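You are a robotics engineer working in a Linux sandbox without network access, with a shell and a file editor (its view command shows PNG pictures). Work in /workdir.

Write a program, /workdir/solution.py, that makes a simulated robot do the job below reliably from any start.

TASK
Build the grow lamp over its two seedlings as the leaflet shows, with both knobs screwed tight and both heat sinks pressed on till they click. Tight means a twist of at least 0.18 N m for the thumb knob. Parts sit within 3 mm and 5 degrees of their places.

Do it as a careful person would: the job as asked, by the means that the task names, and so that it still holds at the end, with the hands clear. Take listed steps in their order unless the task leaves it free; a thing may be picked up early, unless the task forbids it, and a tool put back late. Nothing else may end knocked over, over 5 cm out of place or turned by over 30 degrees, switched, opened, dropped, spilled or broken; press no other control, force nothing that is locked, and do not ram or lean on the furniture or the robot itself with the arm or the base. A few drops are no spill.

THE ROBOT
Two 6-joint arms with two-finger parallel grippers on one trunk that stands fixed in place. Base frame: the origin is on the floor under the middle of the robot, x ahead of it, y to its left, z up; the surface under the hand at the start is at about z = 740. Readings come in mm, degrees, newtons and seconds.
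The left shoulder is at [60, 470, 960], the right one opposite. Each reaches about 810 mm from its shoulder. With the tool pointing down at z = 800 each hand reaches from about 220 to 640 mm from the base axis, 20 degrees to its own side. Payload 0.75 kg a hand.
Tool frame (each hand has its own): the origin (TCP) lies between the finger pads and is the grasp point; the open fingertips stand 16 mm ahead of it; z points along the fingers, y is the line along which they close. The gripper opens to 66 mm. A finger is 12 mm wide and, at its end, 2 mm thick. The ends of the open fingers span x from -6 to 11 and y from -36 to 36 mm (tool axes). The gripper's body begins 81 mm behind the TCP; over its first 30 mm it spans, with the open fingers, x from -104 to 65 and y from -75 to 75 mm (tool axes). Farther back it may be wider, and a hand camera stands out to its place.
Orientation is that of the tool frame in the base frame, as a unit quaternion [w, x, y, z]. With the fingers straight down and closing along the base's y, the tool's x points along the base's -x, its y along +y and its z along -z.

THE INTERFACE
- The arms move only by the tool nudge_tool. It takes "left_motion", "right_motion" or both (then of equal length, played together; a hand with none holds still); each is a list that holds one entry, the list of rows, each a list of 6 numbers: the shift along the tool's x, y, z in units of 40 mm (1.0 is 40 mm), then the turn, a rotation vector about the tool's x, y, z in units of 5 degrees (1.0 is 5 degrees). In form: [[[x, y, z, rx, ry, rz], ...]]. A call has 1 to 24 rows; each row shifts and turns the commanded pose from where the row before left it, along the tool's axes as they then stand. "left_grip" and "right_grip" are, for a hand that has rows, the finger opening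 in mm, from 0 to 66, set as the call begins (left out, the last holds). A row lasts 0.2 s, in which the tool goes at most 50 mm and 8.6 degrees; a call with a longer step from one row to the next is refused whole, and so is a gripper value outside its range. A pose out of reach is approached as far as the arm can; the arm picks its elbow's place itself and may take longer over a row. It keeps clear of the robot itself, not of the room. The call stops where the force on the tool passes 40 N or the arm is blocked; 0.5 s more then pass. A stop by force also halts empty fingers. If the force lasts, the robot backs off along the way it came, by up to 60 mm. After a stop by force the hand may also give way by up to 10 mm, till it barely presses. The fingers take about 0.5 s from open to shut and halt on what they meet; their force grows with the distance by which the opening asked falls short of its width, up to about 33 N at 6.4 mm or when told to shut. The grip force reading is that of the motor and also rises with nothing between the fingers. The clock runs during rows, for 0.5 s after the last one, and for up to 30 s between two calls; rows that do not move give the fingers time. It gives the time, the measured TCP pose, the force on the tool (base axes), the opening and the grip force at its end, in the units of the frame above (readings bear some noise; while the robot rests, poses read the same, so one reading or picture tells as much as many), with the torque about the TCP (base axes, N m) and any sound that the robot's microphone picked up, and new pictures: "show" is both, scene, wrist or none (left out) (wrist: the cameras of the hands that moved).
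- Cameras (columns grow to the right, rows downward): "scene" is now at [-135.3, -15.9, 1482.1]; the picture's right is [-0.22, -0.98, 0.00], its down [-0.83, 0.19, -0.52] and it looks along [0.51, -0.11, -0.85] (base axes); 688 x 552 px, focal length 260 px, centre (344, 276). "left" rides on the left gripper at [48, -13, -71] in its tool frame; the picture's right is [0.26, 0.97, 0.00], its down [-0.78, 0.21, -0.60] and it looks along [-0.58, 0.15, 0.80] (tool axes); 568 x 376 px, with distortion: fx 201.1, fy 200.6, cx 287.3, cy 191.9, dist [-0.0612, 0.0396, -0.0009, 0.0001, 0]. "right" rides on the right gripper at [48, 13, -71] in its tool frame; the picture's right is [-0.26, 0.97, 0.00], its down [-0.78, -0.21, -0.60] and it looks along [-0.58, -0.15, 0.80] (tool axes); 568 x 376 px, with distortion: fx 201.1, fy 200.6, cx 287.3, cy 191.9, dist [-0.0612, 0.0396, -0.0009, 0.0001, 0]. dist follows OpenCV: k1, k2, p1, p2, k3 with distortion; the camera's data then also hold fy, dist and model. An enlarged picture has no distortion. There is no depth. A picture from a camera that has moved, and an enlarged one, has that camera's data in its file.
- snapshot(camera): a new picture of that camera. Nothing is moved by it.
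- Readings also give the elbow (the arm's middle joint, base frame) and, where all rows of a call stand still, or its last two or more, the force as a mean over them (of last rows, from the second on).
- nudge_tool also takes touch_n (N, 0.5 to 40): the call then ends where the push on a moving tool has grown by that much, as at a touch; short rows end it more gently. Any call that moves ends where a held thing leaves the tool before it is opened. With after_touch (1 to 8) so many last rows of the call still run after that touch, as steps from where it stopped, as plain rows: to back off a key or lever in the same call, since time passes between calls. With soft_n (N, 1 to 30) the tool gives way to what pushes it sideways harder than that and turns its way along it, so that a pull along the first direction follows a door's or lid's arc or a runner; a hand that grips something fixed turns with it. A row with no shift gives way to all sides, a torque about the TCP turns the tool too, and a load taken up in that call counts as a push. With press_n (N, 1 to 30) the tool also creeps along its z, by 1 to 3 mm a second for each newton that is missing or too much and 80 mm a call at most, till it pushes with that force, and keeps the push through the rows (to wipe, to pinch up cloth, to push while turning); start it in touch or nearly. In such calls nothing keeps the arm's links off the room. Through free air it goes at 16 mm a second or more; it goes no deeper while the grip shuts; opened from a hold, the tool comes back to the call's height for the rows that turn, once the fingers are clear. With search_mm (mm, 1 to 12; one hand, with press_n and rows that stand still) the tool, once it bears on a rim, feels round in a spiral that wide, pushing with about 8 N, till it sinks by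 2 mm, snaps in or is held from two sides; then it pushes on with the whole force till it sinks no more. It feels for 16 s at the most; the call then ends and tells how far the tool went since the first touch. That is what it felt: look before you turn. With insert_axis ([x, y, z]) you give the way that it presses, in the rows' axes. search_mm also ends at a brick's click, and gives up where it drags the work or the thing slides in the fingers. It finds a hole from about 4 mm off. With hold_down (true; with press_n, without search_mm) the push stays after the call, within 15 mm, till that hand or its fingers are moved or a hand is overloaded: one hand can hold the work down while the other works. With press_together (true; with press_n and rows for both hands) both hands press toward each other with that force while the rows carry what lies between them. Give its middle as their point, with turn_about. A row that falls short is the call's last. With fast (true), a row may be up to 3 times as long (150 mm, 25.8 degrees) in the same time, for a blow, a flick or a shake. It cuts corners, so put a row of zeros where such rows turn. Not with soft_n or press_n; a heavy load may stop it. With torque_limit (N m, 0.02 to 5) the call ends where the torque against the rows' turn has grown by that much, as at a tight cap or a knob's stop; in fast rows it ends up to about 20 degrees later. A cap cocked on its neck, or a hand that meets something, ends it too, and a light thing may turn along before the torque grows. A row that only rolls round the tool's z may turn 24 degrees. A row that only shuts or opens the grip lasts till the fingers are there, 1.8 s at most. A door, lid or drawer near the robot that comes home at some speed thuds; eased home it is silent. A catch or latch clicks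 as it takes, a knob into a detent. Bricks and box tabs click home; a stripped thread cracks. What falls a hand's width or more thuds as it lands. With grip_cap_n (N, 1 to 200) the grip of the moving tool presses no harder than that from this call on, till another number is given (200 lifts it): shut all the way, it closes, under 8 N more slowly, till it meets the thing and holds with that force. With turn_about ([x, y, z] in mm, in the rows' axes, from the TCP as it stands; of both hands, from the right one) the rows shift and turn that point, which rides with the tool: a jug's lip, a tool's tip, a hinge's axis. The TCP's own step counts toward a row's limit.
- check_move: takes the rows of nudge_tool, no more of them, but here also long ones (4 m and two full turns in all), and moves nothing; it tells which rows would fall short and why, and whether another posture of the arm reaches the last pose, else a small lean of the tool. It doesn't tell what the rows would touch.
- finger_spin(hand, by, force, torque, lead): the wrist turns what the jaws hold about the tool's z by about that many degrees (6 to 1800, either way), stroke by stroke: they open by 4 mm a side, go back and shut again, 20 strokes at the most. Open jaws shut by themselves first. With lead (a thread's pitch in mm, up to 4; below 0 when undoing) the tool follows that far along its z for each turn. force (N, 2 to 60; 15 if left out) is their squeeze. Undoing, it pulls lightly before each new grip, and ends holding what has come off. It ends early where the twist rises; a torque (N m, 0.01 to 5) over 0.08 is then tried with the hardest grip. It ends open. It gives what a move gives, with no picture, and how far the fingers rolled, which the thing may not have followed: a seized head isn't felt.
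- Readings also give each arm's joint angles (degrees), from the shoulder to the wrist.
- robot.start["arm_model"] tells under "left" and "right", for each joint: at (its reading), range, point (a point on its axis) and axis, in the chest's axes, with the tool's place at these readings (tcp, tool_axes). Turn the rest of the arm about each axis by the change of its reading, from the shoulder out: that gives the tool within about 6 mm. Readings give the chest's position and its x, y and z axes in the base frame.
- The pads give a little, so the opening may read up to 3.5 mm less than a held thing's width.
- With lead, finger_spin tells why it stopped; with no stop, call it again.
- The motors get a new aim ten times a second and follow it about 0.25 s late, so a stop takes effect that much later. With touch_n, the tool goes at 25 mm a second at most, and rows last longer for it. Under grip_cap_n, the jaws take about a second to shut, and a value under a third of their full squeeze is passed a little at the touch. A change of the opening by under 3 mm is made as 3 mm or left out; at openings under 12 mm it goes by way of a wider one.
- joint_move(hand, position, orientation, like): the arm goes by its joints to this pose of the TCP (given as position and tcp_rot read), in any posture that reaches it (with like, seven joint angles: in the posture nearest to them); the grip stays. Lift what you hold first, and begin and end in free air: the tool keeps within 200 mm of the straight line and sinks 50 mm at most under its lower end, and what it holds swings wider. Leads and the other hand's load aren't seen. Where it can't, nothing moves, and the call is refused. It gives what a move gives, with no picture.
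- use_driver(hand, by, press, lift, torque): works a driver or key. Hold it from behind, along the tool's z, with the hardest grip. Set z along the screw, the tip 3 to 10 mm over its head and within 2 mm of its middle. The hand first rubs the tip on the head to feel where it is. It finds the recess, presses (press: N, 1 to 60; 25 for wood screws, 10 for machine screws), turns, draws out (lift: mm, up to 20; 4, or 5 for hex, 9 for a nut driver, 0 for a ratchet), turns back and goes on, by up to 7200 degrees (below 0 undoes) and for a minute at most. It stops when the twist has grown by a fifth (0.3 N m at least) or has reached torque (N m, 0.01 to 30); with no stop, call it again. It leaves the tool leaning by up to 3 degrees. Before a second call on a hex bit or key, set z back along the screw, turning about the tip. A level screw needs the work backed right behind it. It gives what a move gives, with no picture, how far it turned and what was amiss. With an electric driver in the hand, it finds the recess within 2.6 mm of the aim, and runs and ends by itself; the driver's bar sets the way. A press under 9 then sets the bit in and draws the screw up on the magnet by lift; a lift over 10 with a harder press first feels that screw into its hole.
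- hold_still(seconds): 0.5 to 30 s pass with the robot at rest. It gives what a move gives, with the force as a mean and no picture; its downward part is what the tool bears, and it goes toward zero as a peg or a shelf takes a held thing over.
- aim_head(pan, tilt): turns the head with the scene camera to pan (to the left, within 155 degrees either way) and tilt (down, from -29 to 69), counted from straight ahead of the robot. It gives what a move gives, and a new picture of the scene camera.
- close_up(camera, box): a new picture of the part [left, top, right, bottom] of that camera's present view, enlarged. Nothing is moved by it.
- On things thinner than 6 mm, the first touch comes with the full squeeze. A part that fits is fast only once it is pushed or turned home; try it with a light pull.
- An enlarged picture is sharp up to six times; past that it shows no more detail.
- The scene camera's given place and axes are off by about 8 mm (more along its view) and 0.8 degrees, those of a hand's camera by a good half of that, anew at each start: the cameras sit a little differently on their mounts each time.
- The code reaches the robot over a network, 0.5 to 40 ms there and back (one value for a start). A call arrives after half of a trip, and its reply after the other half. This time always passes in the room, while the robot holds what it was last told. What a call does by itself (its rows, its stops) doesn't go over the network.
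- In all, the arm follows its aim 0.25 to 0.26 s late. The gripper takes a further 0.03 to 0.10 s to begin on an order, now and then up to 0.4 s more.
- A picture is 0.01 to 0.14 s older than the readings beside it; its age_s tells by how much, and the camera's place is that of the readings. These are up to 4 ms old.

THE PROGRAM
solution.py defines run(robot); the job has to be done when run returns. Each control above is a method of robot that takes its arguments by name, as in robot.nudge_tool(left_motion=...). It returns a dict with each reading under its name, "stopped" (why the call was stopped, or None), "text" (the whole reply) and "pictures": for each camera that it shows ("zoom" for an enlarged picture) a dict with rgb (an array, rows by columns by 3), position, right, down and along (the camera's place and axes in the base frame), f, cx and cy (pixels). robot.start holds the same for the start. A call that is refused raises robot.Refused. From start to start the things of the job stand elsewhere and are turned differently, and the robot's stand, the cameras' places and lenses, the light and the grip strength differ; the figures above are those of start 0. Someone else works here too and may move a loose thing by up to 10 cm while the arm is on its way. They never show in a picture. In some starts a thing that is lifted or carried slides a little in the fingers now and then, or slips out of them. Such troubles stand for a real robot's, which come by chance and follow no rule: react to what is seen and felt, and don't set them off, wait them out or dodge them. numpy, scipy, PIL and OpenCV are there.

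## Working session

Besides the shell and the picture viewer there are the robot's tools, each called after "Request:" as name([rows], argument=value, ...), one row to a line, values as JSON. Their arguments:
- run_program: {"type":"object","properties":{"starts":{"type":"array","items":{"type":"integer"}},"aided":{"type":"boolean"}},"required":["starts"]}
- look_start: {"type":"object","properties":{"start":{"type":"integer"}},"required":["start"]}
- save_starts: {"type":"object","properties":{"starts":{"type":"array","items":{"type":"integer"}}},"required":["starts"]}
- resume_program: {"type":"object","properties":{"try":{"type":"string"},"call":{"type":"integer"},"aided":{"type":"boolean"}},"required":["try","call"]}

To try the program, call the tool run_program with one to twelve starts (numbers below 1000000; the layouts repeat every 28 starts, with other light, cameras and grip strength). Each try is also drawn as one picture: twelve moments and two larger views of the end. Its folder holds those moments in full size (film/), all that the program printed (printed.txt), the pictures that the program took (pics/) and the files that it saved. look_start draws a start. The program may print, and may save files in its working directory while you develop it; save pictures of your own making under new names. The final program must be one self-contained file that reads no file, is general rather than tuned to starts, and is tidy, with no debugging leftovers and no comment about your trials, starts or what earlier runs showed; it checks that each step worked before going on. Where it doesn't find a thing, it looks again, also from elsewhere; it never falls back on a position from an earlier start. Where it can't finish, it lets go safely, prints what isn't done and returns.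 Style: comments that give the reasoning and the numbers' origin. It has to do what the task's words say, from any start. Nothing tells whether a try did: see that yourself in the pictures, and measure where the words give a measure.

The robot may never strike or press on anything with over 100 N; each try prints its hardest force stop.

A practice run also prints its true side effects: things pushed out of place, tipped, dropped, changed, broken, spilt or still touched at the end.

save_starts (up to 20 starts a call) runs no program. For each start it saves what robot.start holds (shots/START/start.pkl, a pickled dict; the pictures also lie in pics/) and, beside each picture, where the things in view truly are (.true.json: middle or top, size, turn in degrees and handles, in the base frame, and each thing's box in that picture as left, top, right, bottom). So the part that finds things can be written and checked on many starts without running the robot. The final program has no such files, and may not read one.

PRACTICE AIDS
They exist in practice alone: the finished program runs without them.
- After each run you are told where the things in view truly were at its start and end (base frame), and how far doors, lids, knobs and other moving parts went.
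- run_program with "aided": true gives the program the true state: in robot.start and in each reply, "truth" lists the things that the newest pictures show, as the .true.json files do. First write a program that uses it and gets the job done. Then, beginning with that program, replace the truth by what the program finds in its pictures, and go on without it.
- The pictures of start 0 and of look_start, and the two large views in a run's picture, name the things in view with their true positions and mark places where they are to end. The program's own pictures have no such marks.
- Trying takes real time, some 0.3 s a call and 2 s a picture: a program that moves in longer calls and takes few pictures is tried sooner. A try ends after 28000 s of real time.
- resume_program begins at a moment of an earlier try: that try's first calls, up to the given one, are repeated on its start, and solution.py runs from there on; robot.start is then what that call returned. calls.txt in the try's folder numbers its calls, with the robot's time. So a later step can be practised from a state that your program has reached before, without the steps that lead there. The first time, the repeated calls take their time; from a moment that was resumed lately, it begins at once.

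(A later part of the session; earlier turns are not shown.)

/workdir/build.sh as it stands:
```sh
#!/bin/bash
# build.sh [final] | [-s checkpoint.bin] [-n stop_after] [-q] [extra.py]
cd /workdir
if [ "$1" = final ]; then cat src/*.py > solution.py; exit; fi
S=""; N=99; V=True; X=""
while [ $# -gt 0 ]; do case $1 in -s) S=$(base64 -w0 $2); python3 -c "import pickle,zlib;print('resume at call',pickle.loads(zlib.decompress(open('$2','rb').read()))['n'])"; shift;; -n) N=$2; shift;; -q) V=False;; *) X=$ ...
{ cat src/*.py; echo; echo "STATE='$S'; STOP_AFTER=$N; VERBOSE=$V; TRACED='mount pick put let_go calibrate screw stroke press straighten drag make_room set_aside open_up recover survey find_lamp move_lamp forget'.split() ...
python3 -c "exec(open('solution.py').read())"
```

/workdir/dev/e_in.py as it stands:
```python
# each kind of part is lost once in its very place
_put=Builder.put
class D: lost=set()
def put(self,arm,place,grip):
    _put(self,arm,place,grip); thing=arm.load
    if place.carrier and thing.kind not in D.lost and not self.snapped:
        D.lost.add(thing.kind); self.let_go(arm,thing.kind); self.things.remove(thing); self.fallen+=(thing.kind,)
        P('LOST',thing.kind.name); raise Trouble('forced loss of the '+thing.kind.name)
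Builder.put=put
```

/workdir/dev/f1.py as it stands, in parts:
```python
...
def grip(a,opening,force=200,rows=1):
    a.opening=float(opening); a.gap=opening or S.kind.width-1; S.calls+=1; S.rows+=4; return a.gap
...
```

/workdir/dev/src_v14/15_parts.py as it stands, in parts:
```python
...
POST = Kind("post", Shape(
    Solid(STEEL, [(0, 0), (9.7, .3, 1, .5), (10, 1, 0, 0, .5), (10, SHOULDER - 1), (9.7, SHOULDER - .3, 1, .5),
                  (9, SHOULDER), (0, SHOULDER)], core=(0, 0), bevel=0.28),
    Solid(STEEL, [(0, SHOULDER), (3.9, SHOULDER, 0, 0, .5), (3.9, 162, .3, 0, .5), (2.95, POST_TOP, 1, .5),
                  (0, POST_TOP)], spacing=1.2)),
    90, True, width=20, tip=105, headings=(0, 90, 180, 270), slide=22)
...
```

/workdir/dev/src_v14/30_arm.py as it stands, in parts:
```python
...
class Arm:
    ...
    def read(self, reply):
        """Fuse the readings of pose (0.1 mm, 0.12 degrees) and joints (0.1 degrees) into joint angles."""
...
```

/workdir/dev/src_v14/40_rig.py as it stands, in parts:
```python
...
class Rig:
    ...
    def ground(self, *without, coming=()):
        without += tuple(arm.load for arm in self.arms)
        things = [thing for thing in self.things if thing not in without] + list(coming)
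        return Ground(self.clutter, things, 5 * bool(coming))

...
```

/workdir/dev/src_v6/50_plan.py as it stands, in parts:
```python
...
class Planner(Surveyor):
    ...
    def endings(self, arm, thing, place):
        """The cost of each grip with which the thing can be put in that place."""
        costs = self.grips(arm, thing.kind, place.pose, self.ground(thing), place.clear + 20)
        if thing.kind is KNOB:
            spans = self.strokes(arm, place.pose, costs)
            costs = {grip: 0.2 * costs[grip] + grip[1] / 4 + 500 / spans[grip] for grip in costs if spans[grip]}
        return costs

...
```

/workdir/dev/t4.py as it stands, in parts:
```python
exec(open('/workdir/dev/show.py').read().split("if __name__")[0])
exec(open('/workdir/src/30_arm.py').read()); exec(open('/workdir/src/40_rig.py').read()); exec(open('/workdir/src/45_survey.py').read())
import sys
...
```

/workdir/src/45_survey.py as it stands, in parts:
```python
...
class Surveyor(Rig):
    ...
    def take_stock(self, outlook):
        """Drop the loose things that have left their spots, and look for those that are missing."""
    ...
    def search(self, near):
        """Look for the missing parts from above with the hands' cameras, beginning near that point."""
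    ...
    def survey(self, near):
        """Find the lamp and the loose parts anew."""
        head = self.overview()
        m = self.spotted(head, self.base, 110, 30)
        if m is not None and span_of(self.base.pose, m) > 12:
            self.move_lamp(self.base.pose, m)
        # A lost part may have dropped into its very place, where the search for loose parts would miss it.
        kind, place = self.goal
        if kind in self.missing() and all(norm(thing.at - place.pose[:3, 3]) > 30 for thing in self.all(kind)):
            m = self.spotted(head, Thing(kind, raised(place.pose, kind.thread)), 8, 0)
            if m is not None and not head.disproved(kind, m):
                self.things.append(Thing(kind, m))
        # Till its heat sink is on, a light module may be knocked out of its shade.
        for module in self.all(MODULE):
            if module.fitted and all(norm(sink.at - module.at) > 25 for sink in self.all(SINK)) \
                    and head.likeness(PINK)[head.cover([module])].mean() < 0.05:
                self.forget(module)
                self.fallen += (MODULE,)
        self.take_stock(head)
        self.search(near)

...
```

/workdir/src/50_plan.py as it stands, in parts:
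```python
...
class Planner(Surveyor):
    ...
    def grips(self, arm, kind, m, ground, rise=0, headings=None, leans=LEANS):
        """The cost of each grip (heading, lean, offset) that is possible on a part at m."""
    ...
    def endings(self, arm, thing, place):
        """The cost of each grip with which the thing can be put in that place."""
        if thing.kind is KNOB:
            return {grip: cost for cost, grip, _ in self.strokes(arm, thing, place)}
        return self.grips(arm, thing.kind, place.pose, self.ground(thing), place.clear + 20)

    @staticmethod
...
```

```bash
cd /workdir; cat > /tmp/ed.py <<'EOF'
s=open('src/45_survey.py').read()
i=s.index("        # Till its heat sink is on"); j=s.index("        # A lost part may have dropped"); k=s.index("        self.take_stock(head)\n        self.search(near)")
open('src/45_survey.py','w').write(s[:i]+s[j:k]+s[i:j]+s[k:])
EOF
python3 /tmp/ed.py; sed -n '/def survey/,/def forget/p' src/45_survey.py; awk '/CHECKPOINT 4/{p=1} /CHECKPOINT 5/{p=0} p' runs/048_start107/out.txt | cut -c1-160 | head -75
```

```text
    def survey(self, near):
        """Find the lamp and the loose parts anew."""
        head = self.overview()
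        m = self.spotted(head, self.base, 110, 30)
        if m is not None and span_of(self.base.pose, m) > 12:
            self.move_lamp(self.base.pose, m)
        # A lost part may have dropped into its very place, where the search for loose parts would miss it.
        kind, place = self.goal
        if kind in self.missing() and all(norm(thing.at - place.pose[:3, 3]) > 30 for thing in self.all(kind)):
            m = self.spotted(head, Thing(kind, raised(place.pose, kind.thread)), 8, 0)
            if m is not None and not head.disproved(kind, m):
                self.things.append(Thing(kind, m))
        # Till its heat sink is on, a light module may be knocked out of its shade.
        for module in self.all(MODULE):
            if module.fitted and all(norm(sink.at - module.at) > 25 for sink in self.all(SINK)) \
                    and head.likeness(PINK)[head.cover([module])].mean() < 0.05:
                self.forget(module)
                self.fallen += (MODULE,)
        self.take_stock(head)
        self.search(near)

    def forget(self, thing):
 237   384 CHECKPOINT 4 call 237
 237   384 mount post place[459 -80 755]
 237   384   plan post[607 291 750] place[459 -80 755] -> (8.39,L,(180,40,0),place[459 -80 755],(180,40,0))
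 237   384   pick L post[607 291 750] (180,40,0)
 239   389     fit#104 post 0.83 [604.5  294.95 751.95] yaw 122.6 tilt 1.1 d [ 4.3  0.4  1.9  0.2 -1.1  4.2]
 244   398   put L place[459 -80 755] (180,40,0)
 246   403     fit#105 post 0.88 [408.39 -40.86 818.15] yaw 95.4 tilt 1.3 d [-1.4  1.4 -1.3  0.2  1.4 -1. ]
 247   403     fit#106 base 0.92 [445.35  37.91 740.6 ] yaw 96.1 tilt 0.1 d [ 0.9  0.8 -0.   0.  -0.  -0. ]
 256   416     tap L place[458 -79 755] [458.2 -71.2 876.9] -> 20.81
 258   418     fit#107 post 0.75 [461.18 -83.62 787.52] yaw 96.2 tilt 1.1 d [-0.9 -0.8  0.1  0.   0.8 -0.4]
 258   418     fit#108 post 0.69 [461.08 -82.69 785.79] yaw 95.5 tilt 0.3 d [-1.7 -0.5  3.4 -0.2 -0.  -1.1]
 258   418     fit#109 post 0.57 [460.97 -82.51 778.82] yaw 95.7 tilt 0.4 d [-1.8 -0.5  2.4 -0.1 -0.2 -1. ]
 258   418     fit#110 post 0.58 [457.65 -74.75 771.78] yaw 97.5 tilt 1.8 d [ 2.8  0.8  1.4  0.3 -1.7  0.9]
 258   418     fit#111 post 0.51 [457.14 -72.64 762.3 ] yaw 97.1 tilt 2.9 d [ 1.9  1.  -2.2  0.3 -2.9  0.5]
 258   418     fit#112 post 0.51 [457.27 -73.15 762.24] yaw 97.0 tilt 2.6 d [ 2.   1.   3.8  0.3 -2.6  0.4]
 258   418     fit#113 post 0.90 [460.8  -81.13 788.72] yaw 96.7 tilt 2.4 d [-4.7 -1.1 -3.7  0.2 -2.4  0.1]
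 264   428     tap L place[458 -79 755] [455.7 -65.6 875.1] -> 24.10
 266   429     fit#114 post 0.88 [456.7  -73.73 785.06] yaw 96.0 tilt 3.0 d [ 0.9  0.8 -2.6  0.5 -3.   0.5]
 272   438     tap L place[458 -79 755] [457.4 -67.9 877.4] -> 23.12
 274   439     fit#115 post 0.85 [462.42 -79.38 788.17] yaw 99.0 tilt 1.8 d [-0.4 -0.1 -1.5  0.2 -2.   0.8]
 280   448     tap L place[458 -79 755] [458.1 -64.7 878.7] -> 22.66
 282   449     fit#116 post 0.82 [462.87 -78.85 788.36] yaw 96.5 tilt 0.5 d [-0.1  0.   0.  -0.   0.   0.3]
 289   459     tap L place[458 -79 755] [455.3 -66.2 878.7] -> 21.65
 291   461     fit#117 post 0.80 [458.8  -81.57 786.67] yaw 95.6 tilt 1.2 d [ 1.3  0.4 -0.6 -0.1  0.9  0.3]
 298   470     tap L place[458 -79 755] [459.6 -68.4 879.4] -> 21.32
 300   472     fit#118 post 0.86 [460.86 -83.07 788.77] yaw 100.0 tilt 0.9 d [-0.2 -0.1  0.1  0.3 -0.4  0.5]
 302   475     fit#119 post 0.81 [407.97 -37.05 820.9 ] yaw 95.8 tilt 0.9 d [-1.1 -0.1  0.1 -0.1  0.8 -0.6]
 303   475     fit#120 base 0.92 [445.59  38.11 740.25] yaw 96.1 tilt 0.2 d [ 0.2 -0.3 -0.4 -0.  -0.   0. ]
 305   479     fit#121 post 0.80 [504.    22.46 818.21] yaw 95.8 tilt 0.8 d [ 1.  -0.  -1.4  0.1 -1.5  0.3]
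 306   479     fit#122 base 0.79 [445.6   37.67 740.19] yaw 96.1 tilt 0.1 d [-0.4  0.1 -0.  -0.   0.  -0. ]
 306   479     fit#123 base 0.81 [445.6   38.08 740.33] yaw 96.1 tilt 0.1 d [ 0.4 -0.1  0.2 -0.   0.   0. ]
 315   493     tap L place[458 -79 755] [457.7 -66.6 880.3] -> 21.60
 317   494     fit#124 post 0.84 [459.39 -78.87 789.53] yaw 97.5 tilt 1.1 d [-1.  -0.2  0.5  0.1 -1.2  0.6]
 324   504     tap L place[458 -79 755] [458.4 -65.2 879.6] -> 22.73
 326   506     fit#125 post 0.85 [464.38 -77.06 788.37] yaw 97.9 tilt 0.6 d [-0.2  0.   0.2 -0.1 -0.8  0.2]
 332   514     tap L place[458 -79 755] [456.3 -64.7 879.3] -> 22.01
 334   516     fit#126 post 0.78 [460.59 -80.21 787.95] yaw 94.6 tilt 0.6 d [ 0.2  0.1 -0.2 -0.1  0.3 -0.5]
 334   516     fit#127 post 0.77 [460.67 -80.8  787.48] yaw 94.6 tilt 1.5 d [ 1.6  0.4  4.2 -0.2  1.2 -0.5]
 334   516     fit#128 post 0.74 [460.77 -81.16 780.29] yaw 94.9 tilt 1.3 d [ 0.8  0.2  3.1 -0.1  0.9 -0.2]
 334   516     fit#129 post 0.48 [460.77 -80.59 774.59] yaw 94.9 tilt 0.5 d [-0.3  0.1  3.5 -0.1  0.2 -0.2]
 334   516     fit#130 post 0.45 [460.58 -80.37 764.36] yaw 95.2 tilt 0.4 d [-0.5  0.  -0.7  0.   0.   0.1]
 334   516     fit#131 post 0.46 [460.84 -81.8  763.26] yaw 95.4 tilt 1.2 d [ 0.3  0.   4.  -0.   0.9  0.4]
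 334   516     fit#132 post 0.80 [460.45 -79.55 790.54] yaw 94.7 tilt 0.2 d [-0.5 -0.  -2.5  0.1 -0.4 -0.4]
 340   525     tap L place[458 -79 755] [458.3 -66.9 879.5] -> 22.69
 342   526     fit#133 post 0.77 [461.3  -80.28 785.78] yaw 94.9 tilt 0.3 d [ 1.3  0.6 -0.5 -0.5  0.6 -1.5]
 342   526     fit#134 post 0.88 [461.22 -80.57 785.68] yaw 96.7 tilt 0.6 d [ 1.7  0.2  4.3 -0.1  0.8  0.2]
 348   535     tap L place[458 -79 755] [458.5 -65.4 880.3] -> 22.25
 350   537     fit#135 post 0.84 [460.22 -77.   789.02] yaw 98.5 tilt 0.5 d [-0.2 -0.2  0.1 -0.  -0.2  0.2]
 355   543     tap L place[458 -79 755] [455.9 -68.1 880.1] -> 21.54
 357   544     fit#136 post 0.77 [461.02 -82.84 788.82] yaw 94.0 tilt 0.9 d [-0.6  0.2  0.1 -0.2  0.3 -0.3]
 357   544     fit#137 post 0.81 [461.14 -84.05 787.86] yaw 93.8 tilt 2.9 d [ 2.6  0.6  3.7 -0.4  2.3 -0.5]
 357   544     fit#138 post 0.64 [461.1  -83.12 781.42] yaw 94.1 tilt 1.1 d [-0.5  0.2  3.6 -0.2  0.5 -0.3]
 357   544     fit#139 post 0.55 [461.09 -83.44 774.65] yaw 94.4 tilt 1.3 d [-0.2  0.1  2.8 -0.1  0.7  0.1]
 357   544     fit#140 post 0.49 [461.12 -83.31 764.53] yaw 94.4 tilt 1.0 d [-0.6  0.1 -1.3 -0.1  0.5  0. ]
 357   544     fit#141 post 0.51 [461.02 -84.68 764.6 ] yaw 94.3 tilt 2.7 d [ 2.4  0.3  4.5 -0.2  2.1 -0. ]
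 357   544     fit#142 post 0.75 [460.79 -82.08 791.18] yaw 93.9 tilt 0.3 d [-1.1  0.1 -2.5 -0.  -0.3 -0.4]
 359   548     fit#143 post 0.78 [404.84  -7.8  822.32] yaw 95.7 tilt 0.2 d [ 0.5 -0.  -0.  -0.1 -0.4 -0.6]
 359   548     fit#144 post 0.78 [405.19  -9.83 821.3 ] yaw 95.2 tilt 2.2 d [ 3.3  0.6  3.6 -0.5  1.8 -1.1]
 359   548     fit#145 post 0.68 [407.22 -15.72 814.78] yaw 97.2 tilt 2.3 d [-2.1 -1.4  3.1 -0.2  2.   0.8]
 359   548     fit#146 post 0.59 [404.97  -8.85 808.75] yaw 95.7 tilt 0.6 d [ 1.1  0.   3.3 -0.1  0.3 -0.7]
 359   548     fit#147 post 0.48 [405.17  -9.65 799.21] yaw 96.6 tilt 0.8 d [ 0.8 -0.2 -0.2 -0.   0.5  0.3]
 359   548     fit#148 post 0.32 [405.04  -9.23 793.93] yaw 96.5 tilt 0.6 d [ 0.8 -0.2  0.5  0.   0.3  0.2]
 359   548     fit#149 post 0.85 [404.67  -7.71 824.39] yaw 95.4 tilt 0.2 d [ 0.6 -0.  -3.  -0.  -0.5 -0.9]
 360   548     fit#150 base 0.89 [445.71  38.09 740.38] yaw 96.1 tilt 0.1 d [-0.  -0.1  0.   0.  -0.  -0. ]
 362   552     fit#151 post 0.83 [504.47  24.73 822.24] yaw 95.8 tilt 0.3 d [-0.1  0.1 -0.2  0.1  0.7 -0.1]
 363   552     fit#152 base 0.82 [445.71  38.05 740.37] yaw 96.1 tilt 0.1 d [-0.1 -0.1 -0.  -0.  -0.   0. ]
 363   552     fit#153 base 0.77 [445.71  37.95 740.26] yaw 96.1 tilt 0.1 d [-0.1  0.  -0.1  0.   0.  -0. ]
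 371   565     tap L place[458 -79 755] [458.  -67.  878.2] -> 24.43
 373   566     fit#154 post 0.89 [461.56 -77.77 787.17] yaw 96.9 tilt 1.8 d [-1.1 -0.4 -1.2  0.2 -2.   0.2]
 379   575     tap L place[458 -79 755] [457.4 -66.7 879.1] -> 22.80
 381   577     fit#155 post 0.88 [462.92 -81.52 786.85] yaw 95.8 tilt 1.6 d [ 1.7  0.1 -0.8 -0.   1.2  0.1]
 387   585     tap L place[458 -79 755] [458.8 -66.6 880.1] -> 22.19
 389   587     fit#156 post 0.84 [461.45 -81.11 786.49] yaw 98.2 tilt 0.4 d [-0.6 -0.   0.1 -0.2  0.   0.7]
 396   596     tap L place[458 -79 755] [456.3 -66.8 880. ] -> 21.62
 398   598     fit#157 post 0.81 [459.96 -80.44 787.39] yaw 97.4 tilt 0.9 d [-1.2 -0.   0.6  0.1 -0.9  0.2]
```

```bash
cd /workdir; cp -r src dev/src_v15; cat > dev/t11.py <<'EOF'
import glob,re,collections
R=collections.defaultdict(list)
for f in sorted(glob.glob('/workdir/runs/0[34]*_start*/out.txt')):
    kind=None; cur=None
    for l in open(f):
        if m:=re.search(r'pick . ([a-z ]+)[\[/]',l): kind=m[1]
        if m:=re.search(r'put . (place|spot)\[.*\] \(([-\d.]+),(\w+),',l):
            cur=[0,f.split('/')[-2]] if m[1]=='place' else None
            if cur: R[kind,int(m[3])//10*10].append(cur)
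        if ' tap ' in l and cur: cur[0]+=1
for k in sorted(R):
    n=sorted(x[0] for x in R[k]); print(k,len(n),'mean %.1f'%(sum(n)/len(n)),'worst',[(a,b) for a,b in sorted(R[k])[-4:] if a>6])
EOF
python3 dev/t11.py
```

```text
('bar', 0) 5 mean 1.8 worst []
('bar', 10) 20 mean 2.2 worst [(7, '031_start56')]
('bar', 20) 34 mean 2.4 worst [(7, '036_start68'), (8, '047_start100'), (12, '030_start58')]
('bar', 30) 16 mean 2.4 worst [(8, '035_start63'), (9, '040_start92')]
('heat sink', 0) 35 mean 1.1 worst []
('heat sink', 10) 24 mean 1.1 worst []
('heat sink', 20) 43 mean 1.2 worst []
('heat sink', 30) 13 mean 1.2 worst []
('heat sink', 40) 5 mean 1.0 worst []
('knob', 0) 105 mean 2.5 worst [(7, '047_start100'), (28, '047_start100'), (28, '047_start107')]
('knob', 10) 11 mean 4.4 worst [(14, '044_start106'), (16, '037_start78')]
('knob', 20) 24 mean 2.8 worst [(9, '036_start68'), (9, '044_start108')]
('knob', 30) 4 mean 2.0 worst []
('light module', 0) 52 mean 1.1 worst []
('light module', 10) 43 mean 1.6 worst [(12, '036_start77')]
('light module', 20) 15 mean 1.1 worst []
('light module', 30) 7 mean 1.1 worst []
('post', 0) 118 mean 1.3 worst [(9, '040_start91'), (24, '035_start43')]
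('post', 10) 12 mean 2.3 worst [(7, '035_start62')]
('post', 20) 13 mean 1.5 worst []
('post', 30) 12 mean 1.8 worst []
('post', 40) 7 mean 9.6 worst [(7, '037_start79'), (10, '036_start73'), (17, '047_start107'), (24, '048_start107')]
('pot', 0) 116 mean 1.0 worst []
('pot', 10) 37 mean 1.0 worst []
('pot', 20) 6 mean 1.2 worst []
('pot', 30) 9 mean 1.0 worst []
('pot', 40) 4 mean 1.0 worst []
('saucer', 0) 94 mean 1.1 worst []
('saucer', 10) 3 mean 1.0 worst []
('saucer', 20) 3 mean 1.3 worst []
('shade', 0) 31 mean 1.1 worst []
('shade', 10) 16 mean 1.5 worst []
('shade', 20) 34 mean 1.6 worst []
('shade', 30) 30 mean 1.5 worst [(7, '035_start64')]
('shade', 40) 5 mean 1.0 worst []
```

```bash
cd /workdir; cat > /tmp/ed.py <<'EOF'
def sub(f,a,b):
    s=open('src/'+f).read(); assert s.count(a)==1,(f,a,s.count(a)); open('src/'+f,'w').write(s.replace(a,b))
sub('50_plan.py','''        return self.grips(arm, thing.kind, place.pose, self.ground(thing), place.clear + 20)
''','''        costs = self.grips(arm, thing.kind, place.pose, self.ground(thing), place.clear + 20)
        # The camera of a hand that leans by over 35 degrees sees a post side-on, and can't tell its distance.
        return {grip: cost + 10 * (thing.kind is POST and grip[1] > 35) for grip, cost in costs.items()}
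''')
EOF
python3 /tmp/ed.py; cat dev/f1.py | head -60; grep CHECKPOINT runs/048_start110/out.txt | tail -3; ./build.sh -q -s runs/048_start110/cp_10.bin dev/e_in.py
```

```text
"""Kinematic dry run of the whole job: python3 f1.py [-v] layouts..."""
import sys,pickle,glob,json,time,traceback
ROOT='/workdir/'
exec(''.join(open(f).read() for f in sorted(glob.glob(ROOT+'src/*.py'))))
np.set_printoptions(precision=1,suppress=True,linewidth=200)
NAMES={'lamp base':BASE,'pot saucer':SAUCER,'lamp bar':BAR,'square post':POST,'seedling pot':POT,'lamp shade':SHADE,'light module':MODULE,'thumb knob':KNOB,'heat sink':SINK,'post holder':HOLDER}
class Fake:
    def __init__(s,n): s.start=pickle.load(open(ROOT+'shots/%d/start.pkl'%n,'rb'))
class S: calls=0; rows=0; out=''; turned=0; ends={}; worst=99; rng=None
def follow(a,path,pace=30.,learn=.6,**o):
    rows=a.paced(path,pace) if pace else path; S.calls+=-(-len(rows)//24); S.rows+=len(rows); who=sys._getframe(1).f_code.co_name
    sl=min(a.slack(a.true_pose(q)) for q in rows)
    if sl<-5 and who!='press': S.out+=' [slack %.0f %s]'%(sl,sys._getframe(2).f_code.co_name)
    y=yaw_of(a.tool); q0=a.q; a.plan=np.array(rows[-1]); a.q=a.plan.copy()
    if who=='stroke' and not learn:
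        S.turned=sys._getframe(1).f_locals['knob'].turned+12; a.twist=.05+.3*(S.turned>2170); S.back=12*(S.turned>2170)
    if who=='press': a.q=q0; a.rig.snapped=True
    if a.load: a.load.pose=a.tool@a.hold
    a.aim=a.chain(a.q)[2]
def grip(a,opening,force=200,rows=1):
    a.opening=float(opening); a.gap=opening or S.kind.width-1; S.calls+=1; S.rows+=4; return a.gap
Arm.follow=follow; Arm.grip=grip
class G(Builder):
    def call(s,*a,**k): pass
    def sight(s,arm,t,**k):
        if not t.measured and S.noise: t.pose=upright(t.at+S.rng.normal(0,1,3)*(2,2,0),yaw_of(t.pose)+S.rng.normal(0,2 if t.kind.radius>40 else 8))
        if t.kind is KNOB and sys._getframe(1).f_code.co_name=='stroke': t.pose=t.pose@upright((0,0,0),S.back)
        t.measured=True; return True
    def sight_load(s,arm): pass
    def sight_mark(s,arm,place,mark,kind,earlier=()):
        view=s.masked(View(arm.lens,arm.tool@arm.mount),arm,arm.tool); focus=place.focus(mark)
        e=view.outline(mark.kind.shape,mark.pose,s.others(mark))[0]; w=e.weight[norm(apply(mark.pose,e.at)-focus,axis=1)<kind.surround].sum()
        if w<14: S.out+='(w%d)'%w
        return view if w>8 else None
    def tap(s,arm,place,tool):
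        h=Builder.tap(s,arm,place,tool); return h if not arm.load.kind.thread else 10 if norm((tool@arm.hold-place.pose)[:2,3])>3 else 6.5
    def sits(s,arm,t,place): t.pose=shifted(t.pose,(0,0,place.pose[2,3]-t.at[2])); return True
    def survey(s,near):
        for a in s.arms: s.park(a)
    def forget(s,t):
        if t.kind is KNOB: Builder.forget(s,t)
    def press(s,*a):
        S.out+=' press:%s%d'%(s.best_grip(FINS,a[0].pose,s.ground(a[0]))[1].name[0],s.best_grip(FINS,a[0].pose,s.ground(a[0]))[2][1]); return Builder.press(s,*a)
    def drags(s,*a):
        for o in Builder.drags(s,*a): S.ends[id(o[2])]=o; yield o
    def drag(s,bar,arm,tools):
        m=S.ends[id(tools)][3]; S.out+=' drag:%s%d'%(arm.name[0],10*len(tools)-20); p=bar.pose; Builder.drag(s,bar,arm,tools); bar.pose=m; bar.measured=False
    def screw(s,knob,place):
        n=S.calls; r=Builder.screw(s,knob,place); S.out+='/%s%.0f:%d'%(s.active.name[0],180-tilt_of(s.active.tool),S.calls-n)+('DOUBT' if s.doubts else ''); return r
    def pick(s,arm,t,grip):
        S.kind=t.kind; S.out+=' %s:%s%d'%(t.kind.name.split()[-1][:3],arm.name[0],grip[1])+('@%d'%grip[2] if grip[2] else '')
        r=Builder.pick(s,arm,t,grip); S.out+='' if r else '?'; return r
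    def put(s,arm,place,grip):
        S.out+='' if place.carrier else '>'; Builder.put(s,arm,place,grip)
    def route(s,arm,goal):
        try: return Builder.route(s,arm,goal)
        except Trouble: S.fail=(s,arm,goal); pickle.dump((arm.name,arm.q,goal),open('/tmp/route.pkl','wb')); raise
    def recover(s): raise RuntimeError
def world(n,seed=0):
    g=G(Fake(n)); T=json.load(open(ROOT+'shots/%d/pics/000_scene.true.json'%n))['things']; S.rng=np.random.default_rng(seed+n); S.noise=seed>0
 774  1301 CHECKPOINT 8 call 774
 810  1353 CHECKPOINT 9 call 810
 836  1395 CHECKPOINT 10 call 836
resume at call 836
```

Request:
resume_program(try="048_start110", call=836)

```text
start 110: the program ran to its end; ended at 1431 s after 44 calls; force stops 0; side effects: none; picture: runs/049_start110/film.png
truly, at the start (base frame, mm): lamp base middle [435.0, 108.0, 759.0], turned -87.0 degrees; pot saucer middle [313.0, 110.0, 757.0], turned -91.0 degrees; lamp bar middle [541.0, 76.0, 747.0], turned -89.0 degrees; square post middle [521.0, 310.0, 832.0], turned -69.0 degrees; seedling pot middle [318.0, 379.0, 780.0], turned -116.0 degrees; lamp shade middle [403.0, -79.0, 762.0], turned 6.0 degrees; light module middle [267.0, 255.0, 749.0], turned 145.0 degrees; square post middle [583.0, 334.0, 832.0], turned -69.0 degrees; seedling pot middle [434.0, 340.0, 780.0], turned 122.0 degrees; lamp shade middle [284.0, -150.0, 762.0], turned 13.0 degrees; light module middle [414.0, -243.0, 749.0], turned -121.0 degrees; thumb knob middle [631.0, -134.0, 753.0], turned 66.0 degrees; heat sink middle [532.0, -133.0, 755.0], turned 128.0 degrees; thumb knob middle [441.0, -192.0, 753.0], turned 173.0 degrees; heat sink middle [328.0, -41.0, 755.0], turned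 175.0 degrees; post holder middle [552.0, 322.0, 754.0], turned -69.0 degrees
truly, at the end (base frame, mm): lamp base middle [435.0, 108.0, 759.0], turned -87.0 degrees; pot saucer middle [436.0, 107.0, 771.0], turned -87.0 degrees; lamp bar middle [436.0, 107.0, 901.0], turned -87.0 degrees; square post middle [442.0, -10.0, 836.0], turned -179.0 degrees; seedling pot middle [434.0, 159.0, 798.0], turned -143.0 degrees; lamp shade middle [438.0, 55.0, 904.0], turned -108.0 degrees; light module middle [433.0, 158.0, 928.0], turned -120.0 degrees; square post middle [429.0, 225.0, 836.0], turned -87.0 degrees; seedling pot middle [440.0, 56.0, 798.0], turned 139.0 degrees; lamp shade middle [433.0, 159.0, 904.0], turned 45.0 degrees; light module middle [438.0, 55.0, 928.0], turned 48.0 degrees; thumb knob middle [442.0, -10.0, 921.0], turned 78.0 degrees; heat sink middle [532.0, -133.0, 755.0], turned 128.0 degrees; thumb knob middle [429.0, 225.0, 921.0], turned 118.0 degrees; heat sink middle [328.0, -41.0, 755.0], turned 175.0 degrees; float ring middle [315.0, -405.0, 747.0], turned 90.0 degrees
Mishap: no loose knob is to be seen
Mishap: no loose knob is to be seen
Mishap: no loose knob is to be seen
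Mishap: no loose knob is to be seen
doubts [] fitted 13
FAILED Trouble('no loose knob is to be seen')
```

```bash
cd /workdir/dev; export OMP_NUM_THREADS=1; (python3 f1.py 1 $(seq 0 13) > /tmp/dry_a.txt 2>&1 & python3 f1.py 1 $(seq 14 27) > /tmp/dry_b.txt 2>&1; wait); cat /tmp/dry_a.txt /tmp/dry_b.txt | cut -c1-260
```

```text
 0 sau:r0 pot:r15 pot:l10 pos:l0> pos:r0 pos:l20? pos:l20 bar:r15@60? bar:r30@60 kno:r0/r0:71 kno:r0> kno:l0/l0:71 sha:r0 sha:r20 mod:r0 mod:l15 sin:r0? sin:r0 press:r0 sin:r25? sin:r25 press:l15 | 508 calls 3443 rows 22s
 1 sau:l0 pot:l5 pot:l30 pos:l30? pos:l30 pos:l0 bar:l30@60 kno:r10/r10:108 kno:r20> kno:l0/l0:71 sha:r20 sha:r0> sha:l0 mod:l15 mod:l30 sin:r20 press:l15 sin:l15? sin:l15 press:l0 | 537 calls 3653 rows 19s
 2 sau:r0 drag:r30 pot:r15? pot:r20 pot:l0 sin:r0> pos:l0> pos:r0 pos:l5? pos:l5 bar:r20@60 kno:r0/r0:71 kno:r10> kno:l0/l0:71 sha:r0 sha:r20 mod:r0 mod:l10 sin:r0 press:r5 sin:l10 press:l10 | 533 calls 3589 rows 29s
 3 sau:l0 pot:l0 pot:l0 pos:l15? pos:l15 pos:l0 bar:l10 kno:r10/r15:122 kno:r0? kno:r5> kno:l0/l0:71 sha:l15 sha:r5> sha:l0 mod:l0 mod:l0 sin:r25 press:l5 sin:r10? sin:r10> sin:l0 press:l0 | 578 calls 3900 rows 27s
 4 sau:l0 pot:l10 pot:l0 pos:l15 pos:l0 bar:l10 kno:r20/r20:138 kno:r25> kno:l0/l0:71 sha:r30 sha:l35 mod:l10 mod:l30 sin:l5 press:l5 sin:r15> sin:l0 press:l0 | 570 calls 3739 rows 20s
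 5 sau:r0 pot:r5 pot:l15 pos:l0? pos:l0> pos:r0 pos:l5 bar:r25 kno:r0/r0:71 kno:r25/l10:123 sha:r0 sha:r10? sha:r20 mod:r0 mod:l20 sin:r5? sin:r0 press:r0 sin:r10 press:r10 | 539 calls 3700 rows 26s
 6 sau:l0 drag:l50 pot:l0 pot:l0 mod:l5> pos:l15? pos:l15 pos:l5 bar:l20 kno:r15/r20:122 kno:r30> kno:l0/l0:71 sha:l5 sha:r5> sha:l0 mod:l5 mod:l30 sin:l15? sin:l10 press:l5 sin:r0? sin:l30 press:l0 | 571 calls 3820 rows 32s
 7 sau:r0 drag:r70 pot:l20 pot:l0 pos:l5? pos:l0> pos:r0 pos:l20? pos:l25 bar:r15 kno:r0/r0:71 kno:r0> kno:l0/l0:71 sha:r0 sha:r20 mod:r0 mod:r20 sin:r0 press:r0 sin:r20 press:l10 | 512 calls 3517 rows 32s
 8 sau:l5 drag:r70 pot:l15 pot:l0 mod:r0> pos:l0> pos:r0 pos:l5 bar:r20 kno:r0/r0:71 kno:r5> kno:l0/l0:71 sha:r10 sha:r35 mod:r10 mod:l5 sin:r10 press:r10 sin:l25 press:l5 | 527 calls 3592 rows 34s
 9 sau:l0 drag:l10 pot:l5 pot:l0 mod:r0> pos:l30? pos:l30 pos:l0 bar:l20@60 kno:r25/r30:138 kno:l0/l0:71 sha:r35 sha:r30> sha:l0 mod:l15 mod:l35 sin:l20 press:l15 sin:r15> sin:l0 press:l0 | 596 calls 3916 rows 26s
10 sau:r0 pot:l25 pot:l5 pos:l0? pos:l0> pos:r0 pos:l10 bar:r20@60 kno:r0/r0:71 kno:r0> kno:l0/l0:71 sha:r0 sha:r25 mod:r0 mod:l15 sin:r0 press:r0 sin:r25 press:l15 | 510 calls 3495 rows 30s
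11 sau:r0 pot:l25 pot:l5 mod:l0> kno:l45> pos:l0> pos:r0 pos:l10? pos:l10 bar:l35@30 kno:r0/r0:71 kno:l0/l0:71 sha:r5 sha:r35 mod:r5 mod:l10 sin:r0? sin:r0 press:r5 sin:l20 press:l10 | 526 calls 3547 rows 35s
12 sau:l0 drag:l10 pot:l15 pot:l15 pos:l0> pos:r15 pos:l5? pos:l5 bar:l30@60 kno:r15/r25:122 kno:r30> kno:l0/l0:71 sha:r25 sha:r50 mod:l20 mod:r0> mod:l5 sin:r30? sin:r30 press:l25 sin:r0> sin:l5 press:l5 | 599 calls 4045 rows 32s
13 sau:r0 pot:l10 pot:r35 pos:l0? pos:l0> pos:r0 pos:l10? pos:l15 bar:r25@30 kno:r0/r0:71 kno:r25/l10:113 sha:r5 sha:r10? sha:r10 mod:r0 mod:r10 sin:r0 press:r0 sin:r10 press:r10 | 527 calls 3576 rows 30s
14 sau:l0 drag:l30 pot:l5 pot:l0? pot:l0 pos:l30 pos:l0? pos:l0 bar:l35@60 kno:r30/l30:164 kno:r15> kno:l0/l0:71 sha:r40 sha:r5> sha:l0 mod:l10 mod:l0 sin:l30 press:l15 sin:l30? sin:l25 press:l0 | 598 calls 3912 rows 21s
15 sau:l5 drag:r50 pot:l15 pot:l0 sin:r0> pos:l0> pos:r0 pos:l0 bar:r25@30? bar:r15@60 kno:r0/r0:71 kno:r0> kno:l0/l0:71 sha:r5 sha:r30 mod:l25 mod:l5 sin:r5 [slack -10 tap] [slack -6 tap] press:r10 sin:r30 press:l5 | 529 calls 3603 rows 27s
16 sau:l0 drag:l10 pot:l5 pot:l0 sha:r0> sin:r5> pos:l30 pos:l15 bar:l15? bar:l20 kno:r0/r0:71 kno:r15> kno:l0/l0:71 sha:l15 sha:r40 mod:l15 mod:l25 sin:r15 press:l15 sin:r0? sin:r40 press:l0 | 532 calls 3575 rows 34s
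17 sau:l0 sha:r0> drag:r130 pot:l15 pot:l10 pos:l0> pos:r0 pos:l20? pos:l15 bar:r25 kno:r0/r0:71 kno:r5> kno:l0/l0:71 sha:r10 sha:r35 mod:r15 mod:l0 sin:r15? sin:r15 press:r15 sin:r0> sin:l0 [slack -6 tap] press:l5 | 552 calls 3753 rows 33s
18 sau:l5 pot:l15 pot:l0 pos:l0? pos:l0> pos:r0 pos:l5? pos:l0 bar:l30 kno:r0/r0:71 kno:r0> kno:l0/l0:71 sha:r10 sha:r30 mod:r10 mod:l5 sin:r10 press:r15 sin:r35 press:l5 | 502 calls 3384 rows 23s
19 sau:r0 drag:r50 pot:l25 pot:l5 mod:l0> pos:l20? pos:l15> pos:r0 pos:l35? pos:l30 bar:r15@30? drag:r10 bar:r25 kno:r0/r0:71 kno:r10> kno:l0/l0:71 sha:r0 sha:r20 mod:r0 mod:l10 sin:r5 press:r5 sin:r25? sin:r25 press:l15 | 541 calls 3667 rows 35s
20 sau:l20 drag:l30 pot:l25 pos:l5? pos:l5> pot:l20 pos:r0 pos:l0 bar:l20@60? bar:l25@60 kno:r10/r5:112 kno:r20> kno:l0/l0:71 sha:r15 sha:r35 mod:r15 mod:l10 sin:r15 press:r20 sin:r35? sin:r35 press:l15 | 549 calls 3759 rows 24s
21 sau:r0 pot:l0 pot:l0> pot:r0 sin:r0> pos:l0> pos:r0 pos:l0? pos:l0 bar:l15@60? bar:l20@60 kno:r0/r0:71 mod:r15? kno:r50/l0:72 sha:r0 sha:r20 mod:r0 mod:r20 sin:r0 press:r0 sin:r25 press:l10 | 528 calls 3609 rows 34s
22 sau:l0 drag:l70 pot:l0 pot:l0 mod:r0> pos:l25? pos:l25 pos:l0? pos:l0 bar:l5? bar:l10 kno:r10/r15:122 kno:r15> kno:l0/l0:71 sha:r25 sha:r25> sha:l0 mod:l5 mod:r0> mod:l0 sin:l10 press:l10 sin:l30? sin:l30 press:l0 | 597 calls 3937 rows 33s
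23 sau:l0 drag:l50 pot:l10 pot:l0 kno:r0> pos:l35 pos:l0? pos:l0 bar:l25 kno:r0/r0:71 kno:r0> kno:l0/l0:71 sha:r15 sha:r35 mod:r15 mod:l0 sin:r15 press:r15 sin:r35 press:l0 | 509 calls 3454 rows 28s
24 sau:l0 pot:l0 pot:l0 mod:l0> pos:l10? pos:l10 pos:l0 bar:l10 kno:r10/r15:122 kno:r25> kno:l0/l0:71 sha:r25 sha:r5> sha:l0 mod:l0 mod:l35 sin:l5 press:l0 sin:r0? sin:r0> sin:l0 press:l0 | 590 calls 3895 rows 30s
25 sau:r0 drag:r50 pot:r10 pos:l0? pos:l0> pot:l30 mod:r0> kno:r0> pos:r0 pos:l25 bar:r15 kno:r0/r0:71 kno:r5/r10:122 sha:r0 sha:r10 mod:r0 mod:r5 sin:r0? sin:r0 press:r0 sin:r20? sin:r20 press:r0 | 581 calls 3823 rows 43s
26 sau:l0 drag:l50 pot:l0 pot:l0 sha:r0> pos:l15 pos:l0 bar:l10 kno:r15/r15:138 kno:r20> kno:l0/l0:71 sha:l20 sha:r0> sha:l0 mod:l5 mod:r50 sin:l5 press:l5 sin:r5> sin:l0 press:l0 | 608 calls 4033 rows 36s
27 sau:r20 sha:r5> drag:r130 pot:r40 pot:l30 kno:r0> pos:l15? pos:l20> pos:r5 pos:l35? pos:l35 bar:r35 kno:r5/r10:108 kno:r0> kno:l25/l30:163 sha:r15 sha:r35 mod:r20 mod:l35 sin:r20 press:r20 sin:r0> sin:l35 press:r40 | 703 calls 4682 rows 36s
```

```bash
cd /workdir; grep -v "stock#.*gone () new ()" runs/049_start110/out.txt | cut -c1-170 | head -24; python3 - <<'EOF'
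import pickle,zlib
s=pickle.loads(zlib.decompress(open('/workdir/runs/048_start110/cp_10.bin','rb').read()))
print([(t['kind'],t['pose'][:3,3].round().tolist(),t['fitted']) for t in s['things']]); print(s['done'])
EOF
```

```text
 836     0 open_up
 836     0 recover
 840  1401   survey [433.15  51.62 969.29]
 848  1407 recover
 852  1413   survey [ 249.21 -480.47 1027.22]
 860  1416 recover
 862  1421   survey [ 249.   -480.37 1028.33]
 870  1424 recover
 872  1428   survey [ 249.37 -480.58 1028.94]
 880  1431 doubts []
 880  1431 END no loose knob is to be seen
 880  1431 cpu 6
[('base', [435.0, 107.0, 741.0], True), ('post holder', [551.0, 321.0, 740.0], False), ('post', [438.0, -9.0, 755.0], True), ('pot', [438.0, 56.0, 757.0], True), ('heat sink', [529.0, -134.0, 740.0], False), ('heat sink', [325.0, -41.0, 740.0], False), ('light module', [434.0, 55.0, 920.0], True), ('shade', [435.0, 56.0, 883.0], True), ('knob', [439.0, -10.0, 910.0], True), ('saucer', [435.0, 107.0, 755.0], True), ('pot', [431.0, 159.0, 757.0], True), ('post', [427.0, 225.0, 755.0], True), ('bar', [433.0, 107.0, 894.0], True), ('knob', [424.0, 225.0, 909.0], True), ('shade', [431.0, 159.0, 882.0], True), ('light module', [431.0, 159.0, 920.0], True)]
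[15, 15, 4, 15, 2, 15, 15, 8, 15, 6]
```

```bash
cd /workdir; ./build.sh -q dev/e_in.py
```

```text
(no output)
```

Request:
run_program(starts=[107,111])

```text
start 107: the program ran to its end; ended at 1485 s after 894 calls; force stops 0; side effects: none; picture: runs/050_start107/film.png
truly, at the start (base frame, mm): lamp base middle [445.0, 41.0, 759.0], turned -84.0 degrees; pot saucer middle [325.0, 60.0, 757.0], turned -90.0 degrees; lamp bar middle [603.0, 47.0, 747.0], turned -91.0 degrees; square post middle [548.0, 263.0, 832.0], turned -61.0 degrees; seedling pot middle [347.0, 312.0, 780.0], turned -143.0 degrees; lamp shade middle [530.0, -159.0, 762.0], turned 116.0 degrees; light module middle [338.0, 240.0, 749.0], turned 36.0 degrees; square post middle [605.0, 295.0, 832.0], turned -61.0 degrees; seedling pot middle [459.0, 343.0, 780.0], turned -21.0 degrees; lamp shade middle [626.0, -251.0, 762.0], turned -14.0 degrees; light module middle [257.0, -34.0, 749.0], turned 74.0 degrees; thumb knob middle [501.0, -234.0, 753.0], turned -90.0 degrees; heat sink middle [299.0, -101.0, 755.0], turned 125.0 degrees; thumb knob middle [419.0, -140.0, 753.0], turned -97.0 degrees; heat sink middle [391.0, -228.0, 755.0], turned -21.0 degrees; filter cartridge middle [325.0, -352.0, 756.0], turned 90.0 degrees
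truly, at the end (base frame, mm): lamp base middle [445.0, 41.0, 759.0], turned -84.0 degrees; pot saucer middle [446.0, 40.0, 771.0], turned -84.0 degrees; lamp bar middle [446.0, 40.0, 901.0], turned -84.0 degrees; square post middle [433.0, 158.0, 836.0], turned 5.0 degrees; seedling pot middle [441.0, 92.0, 798.0], turned -151.0 degrees; lamp shade middle [451.0, -12.0, 904.0], turned 103.0 degrees; light module middle [440.0, 92.0, 928.0], turned 88.0 degrees; square post middle [458.0, -76.0, 836.0], turned -85.0 degrees; seedling pot middle [451.0, -11.0, 798.0], turned -89.0 degrees; lamp shade middle [440.0, 92.0, 904.0], turned 50.0 degrees; light module middle [451.0, -12.0, 928.0], turned -10.0 degrees; thumb knob middle [433.0, 158.0, 921.0], turned -108.0 degrees; heat sink middle [440.0, 92.0, 935.0], turned 97.0 degrees; thumb knob middle [458.0, -76.0, 921.0], turned -94.0 degrees; heat sink middle [451.0, -12.0, 935.0], turned 97.0 degrees; float ring middle [315.0, -455.0, 747.0], turned 90.0 degrees
truly, parts that move: brown carton right bottom flap turns from 90 (shut) to 0 (open) degrees: -0 at the start, -0 to -0 on the way, -0 at the end
Mishap: forced loss of the saucer
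Mishap: forced loss of the pot
Mishap: forced loss of the post
Mishap: forced loss of the bar
Mishap: forced loss of the knob
Mishap: forced loss of the shade
Mishap: forced loss of the light module
Mishap: forced loss of the heat sink
doubts [] fitted 15

start 111: the program ran to its end; ended at 1620 s after 993 calls; force stops 0; side effects: none; picture: runs/050_start111/film.png
truly, at the start (base frame, mm): lamp base middle [555.0, -54.0, 759.0], turned -91.0 degrees; pot saucer middle [407.0, -51.0, 757.0], turned -87.0 degrees; lamp bar middle [682.0, -117.0, 747.0], turned -80.0 degrees; square post middle [621.0, 203.0, 832.0], turned -99.0 degrees; seedling pot middle [428.0, 153.0, 780.0], turned -32.0 degrees; lamp shade middle [737.0, -307.0, 762.0], turned 140.0 degrees; light module middle [455.0, 242.0, 749.0], turned 37.0 degrees; square post middle [686.0, 192.0, 832.0], turned -99.0 degrees; seedling pot middle [524.0, 147.0, 780.0], turned 170.0 degrees; lamp shade middle [620.0, -307.0, 762.0], turned -170.0 degrees; light module middle [526.0, -277.0, 749.0], turned 179.0 degrees; thumb knob middle [501.0, -222.0, 753.0], turned -177.0 degrees; heat sink middle [441.0, -204.0, 755.0], turned 101.0 degrees; thumb knob middle [478.0, -363.0, 753.0], turned -85.0 degrees; heat sink middle [413.0, -307.0, 755.0], turned -141.0 degrees; post holder middle [654.0, 198.0, 754.0], turned -99.0 degrees
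truly, at the end (base frame, mm): lamp base middle [555.0, -54.0, 759.0], turned -91.0 degrees; pot saucer middle [556.0, -55.0, 771.0], turned -91.0 degrees; lamp bar middle [555.0, -55.0, 901.0], turned -91.0 degrees; square post middle [558.0, 64.0, 836.0], turned -92.0 degrees; seedling pot middle [557.0, -3.0, 798.0], turned -155.0 degrees; lamp shade middle [556.0, -2.0, 904.0], turned -144.0 degrees; light module middle [455.0, 242.0, 749.0], turned 37.0 degrees; square post middle [552.0, -172.0, 836.0], turned 177.0 degrees; seedling pot middle [555.0, -107.0, 798.0], turned 138.0 degrees; lamp shade middle [553.0, -107.0, 904.0], turned -126.0 degrees; light module middle [556.0, -3.0, 931.0], turned 118.0 degrees; thumb knob middle [558.0, 64.0, 921.0], turned -176.0 degrees; heat sink middle [441.0, -204.0, 755.0], turned 101.0 degrees; thumb knob middle [552.0, -172.0, 921.0], turned -71.0 degrees; heat sink middle [413.0, -307.0, 755.0], turned -141.0 degrees; filter cartridge middle [425.0, -452.0, 756.0], turned 90.0 degrees
truly, parts that move: brown carton right bottom flap turns from 90 (shut) to 0 (open) degrees: -0 at the start, -0 to -0 on the way, -0 at the end; brown carton back bottom flap turns from 90 (shut) to 0 (open) degrees: 0 at the start, 0 to 0 on the way, 0 at the end
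Mishap: forced loss of the saucer
Mishap: forced loss of the pot
Mishap: forced loss of the post
Mishap: forced loss of the bar
Mishap: forced loss of the knob
Mishap: forced loss of the shade
Mishap: forced loss of the light module
Mishap: the light module is not seen where it was put
Mishap: the light module is not seen where it was put
Mishap: the light module is not seen where it was put
doubts [] fitted 11
FAILED Trouble('the light module is not seen where it was put')
```

```bash
cd /workdir; awk '/CHECKPOINT 8/{p=1} p' runs/050_start111/out.txt | grep -v "stock#.*gone () new ()" | cut -c1-170 | head -50
```

```text
 914  1517 CHECKPOINT 8 call 914
 914  1517 mount light module place[555  -2 919]
 914  1517   plan light module[ 527 -276  740] place[555  -2 919] -> (6.71,R,(105,35,0),place[555  -2 919],(315,35,0))
 914  1517   plan light module[454 244 740] place[555  -2 919] -> (6.82,L,(90,35,0),place[555  -2 919],(225,35,0))
 914  1517   pick R light module[ 527 -276  740] (105,35,0)
 916  1522     fit#197 light module 0.96 [ 526.85 -276.08  740.32] yaw 0.0 tilt 0.4 d [ 0.1  0.1  0.3 -0.4 -0.1  0. ]
 921  1529   put R place[555  -2 919] (315,35,0)
 923  1535     fit#198 light module 0.96 [573.67 -18.45 942.63] yaw -61.7 tilt 0.4 d [-0.3 -0.7  0.4  0.2  0.1 -0. ]
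 924  1535     fit#199 shade 0.83 [555.1   -1.55 881.53] yaw 88.1 tilt 0.2 d [ 0.2  0.  -0.2  0.   0.  -0. ]
 931  1543     tap R place[555  -2 919] [551.1  -6.2 943.7] -> 1.00
 931  1543   let_go R light module
 934  1546   LOST light module
 934  1546   recover
 937  1551     survey [555.4   -5.7  967.66]
 947  1564     fit#200 light module 0.39 [552.43  -1.01 921.45] yaw 88.1 tilt 1.2 d [ 0.9  6.5  2.9 -0.3  1.2 -0. ]
 948  1564     fit#201 shade 0.81 [554.67  -0.21 881.73] yaw 88.1 tilt 0.2 d [ 1.4  0.4  0.2  0.   0.  -0. ]
 949  1564     fit#202 light module 0.21 [555.18   2.02 919.2 ] yaw 88.1 tilt 0.1 d [ 4.   3.8  0.7  0.  -0.1 -0. ]
 949  1564     forget light module[559  -2 919]
 949  1564     TROUBLE the light module is not seen where it was put
 949  1564   recover
 951  1567     survey [556.86  -7.2  963.11]
 961  1580     fit#203 light module 0.32 [553.26   0.08 920.94] yaw 88.1 tilt 0.5 d [ 2.   5.6  2.2  0.3 -0.4  0. ]
 962  1580     fit#204 shade 0.79 [554.94  -0.27 881.56] yaw 88.1 tilt 0.2 d [-0.  -0.3 -0.2  0.   0.   0. ]
 963  1580     fit#205 light module 0.23 [555.03   1.71 919.32] yaw 88.1 tilt 0.1 d [ 3.7  3.9  0.6  0.1 -0.1 -0. ]
 963  1580     forget light module[559  -2 919]
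 963  1580     TROUBLE the light module is not seen where it was put
 963  1580   recover
 965  1584     survey [557.64  -7.12 961.32]
 976  1598     fit#206 light module 0.33 [552.22  -1.04 921.6 ] yaw 88.1 tilt 0.6 d [ 0.9  6.6  3.  -0.6 -0.  -0. ]
 977  1598     fit#207 shade 0.80 [554.69  -0.37 881.68] yaw 88.1 tilt 0.2 d [-0.1  0.2  0.1  0.   0.  -0. ]
 978  1598     fit#208 light module 0.25 [555.04   1.78 919.2 ] yaw 88.1 tilt 0.1 d [ 3.8  3.8  0.6  0.  -0.1  0. ]
 978  1598     forget light module[559  -2 919]
 978  1598     TROUBLE the light module is not seen where it was put
 978  1598   recover
 980  1601     survey [555.69  -7.35 961.91]
 990  1614     fit#209 light module 0.33 [552.1   -1.04 921.06] yaw 88.1 tilt 0.3 d [ 0.9  6.6  2.4 -0.1  0.3 -0. ]
 991  1614     fit#210 shade 0.79 [554.72  -0.25 881.63] yaw 88.1 tilt 0.2 d [ 0.1 -0.  -0.1 -0.   0.   0. ]
 992  1614     fit#211 light module 0.27 [554.62   1.69 919.38] yaw 88.1 tilt 0.1 d [ 3.7  4.1  0.7  0.  -0.1 -0. ]
 992  1614     forget light module[559  -2 919]
 992  1614     TROUBLE the light module is not seen where it was put
 993  1620 doubts []
 993  1620 END the light module is not seen where it was put
 993  1620 cpu 130
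```

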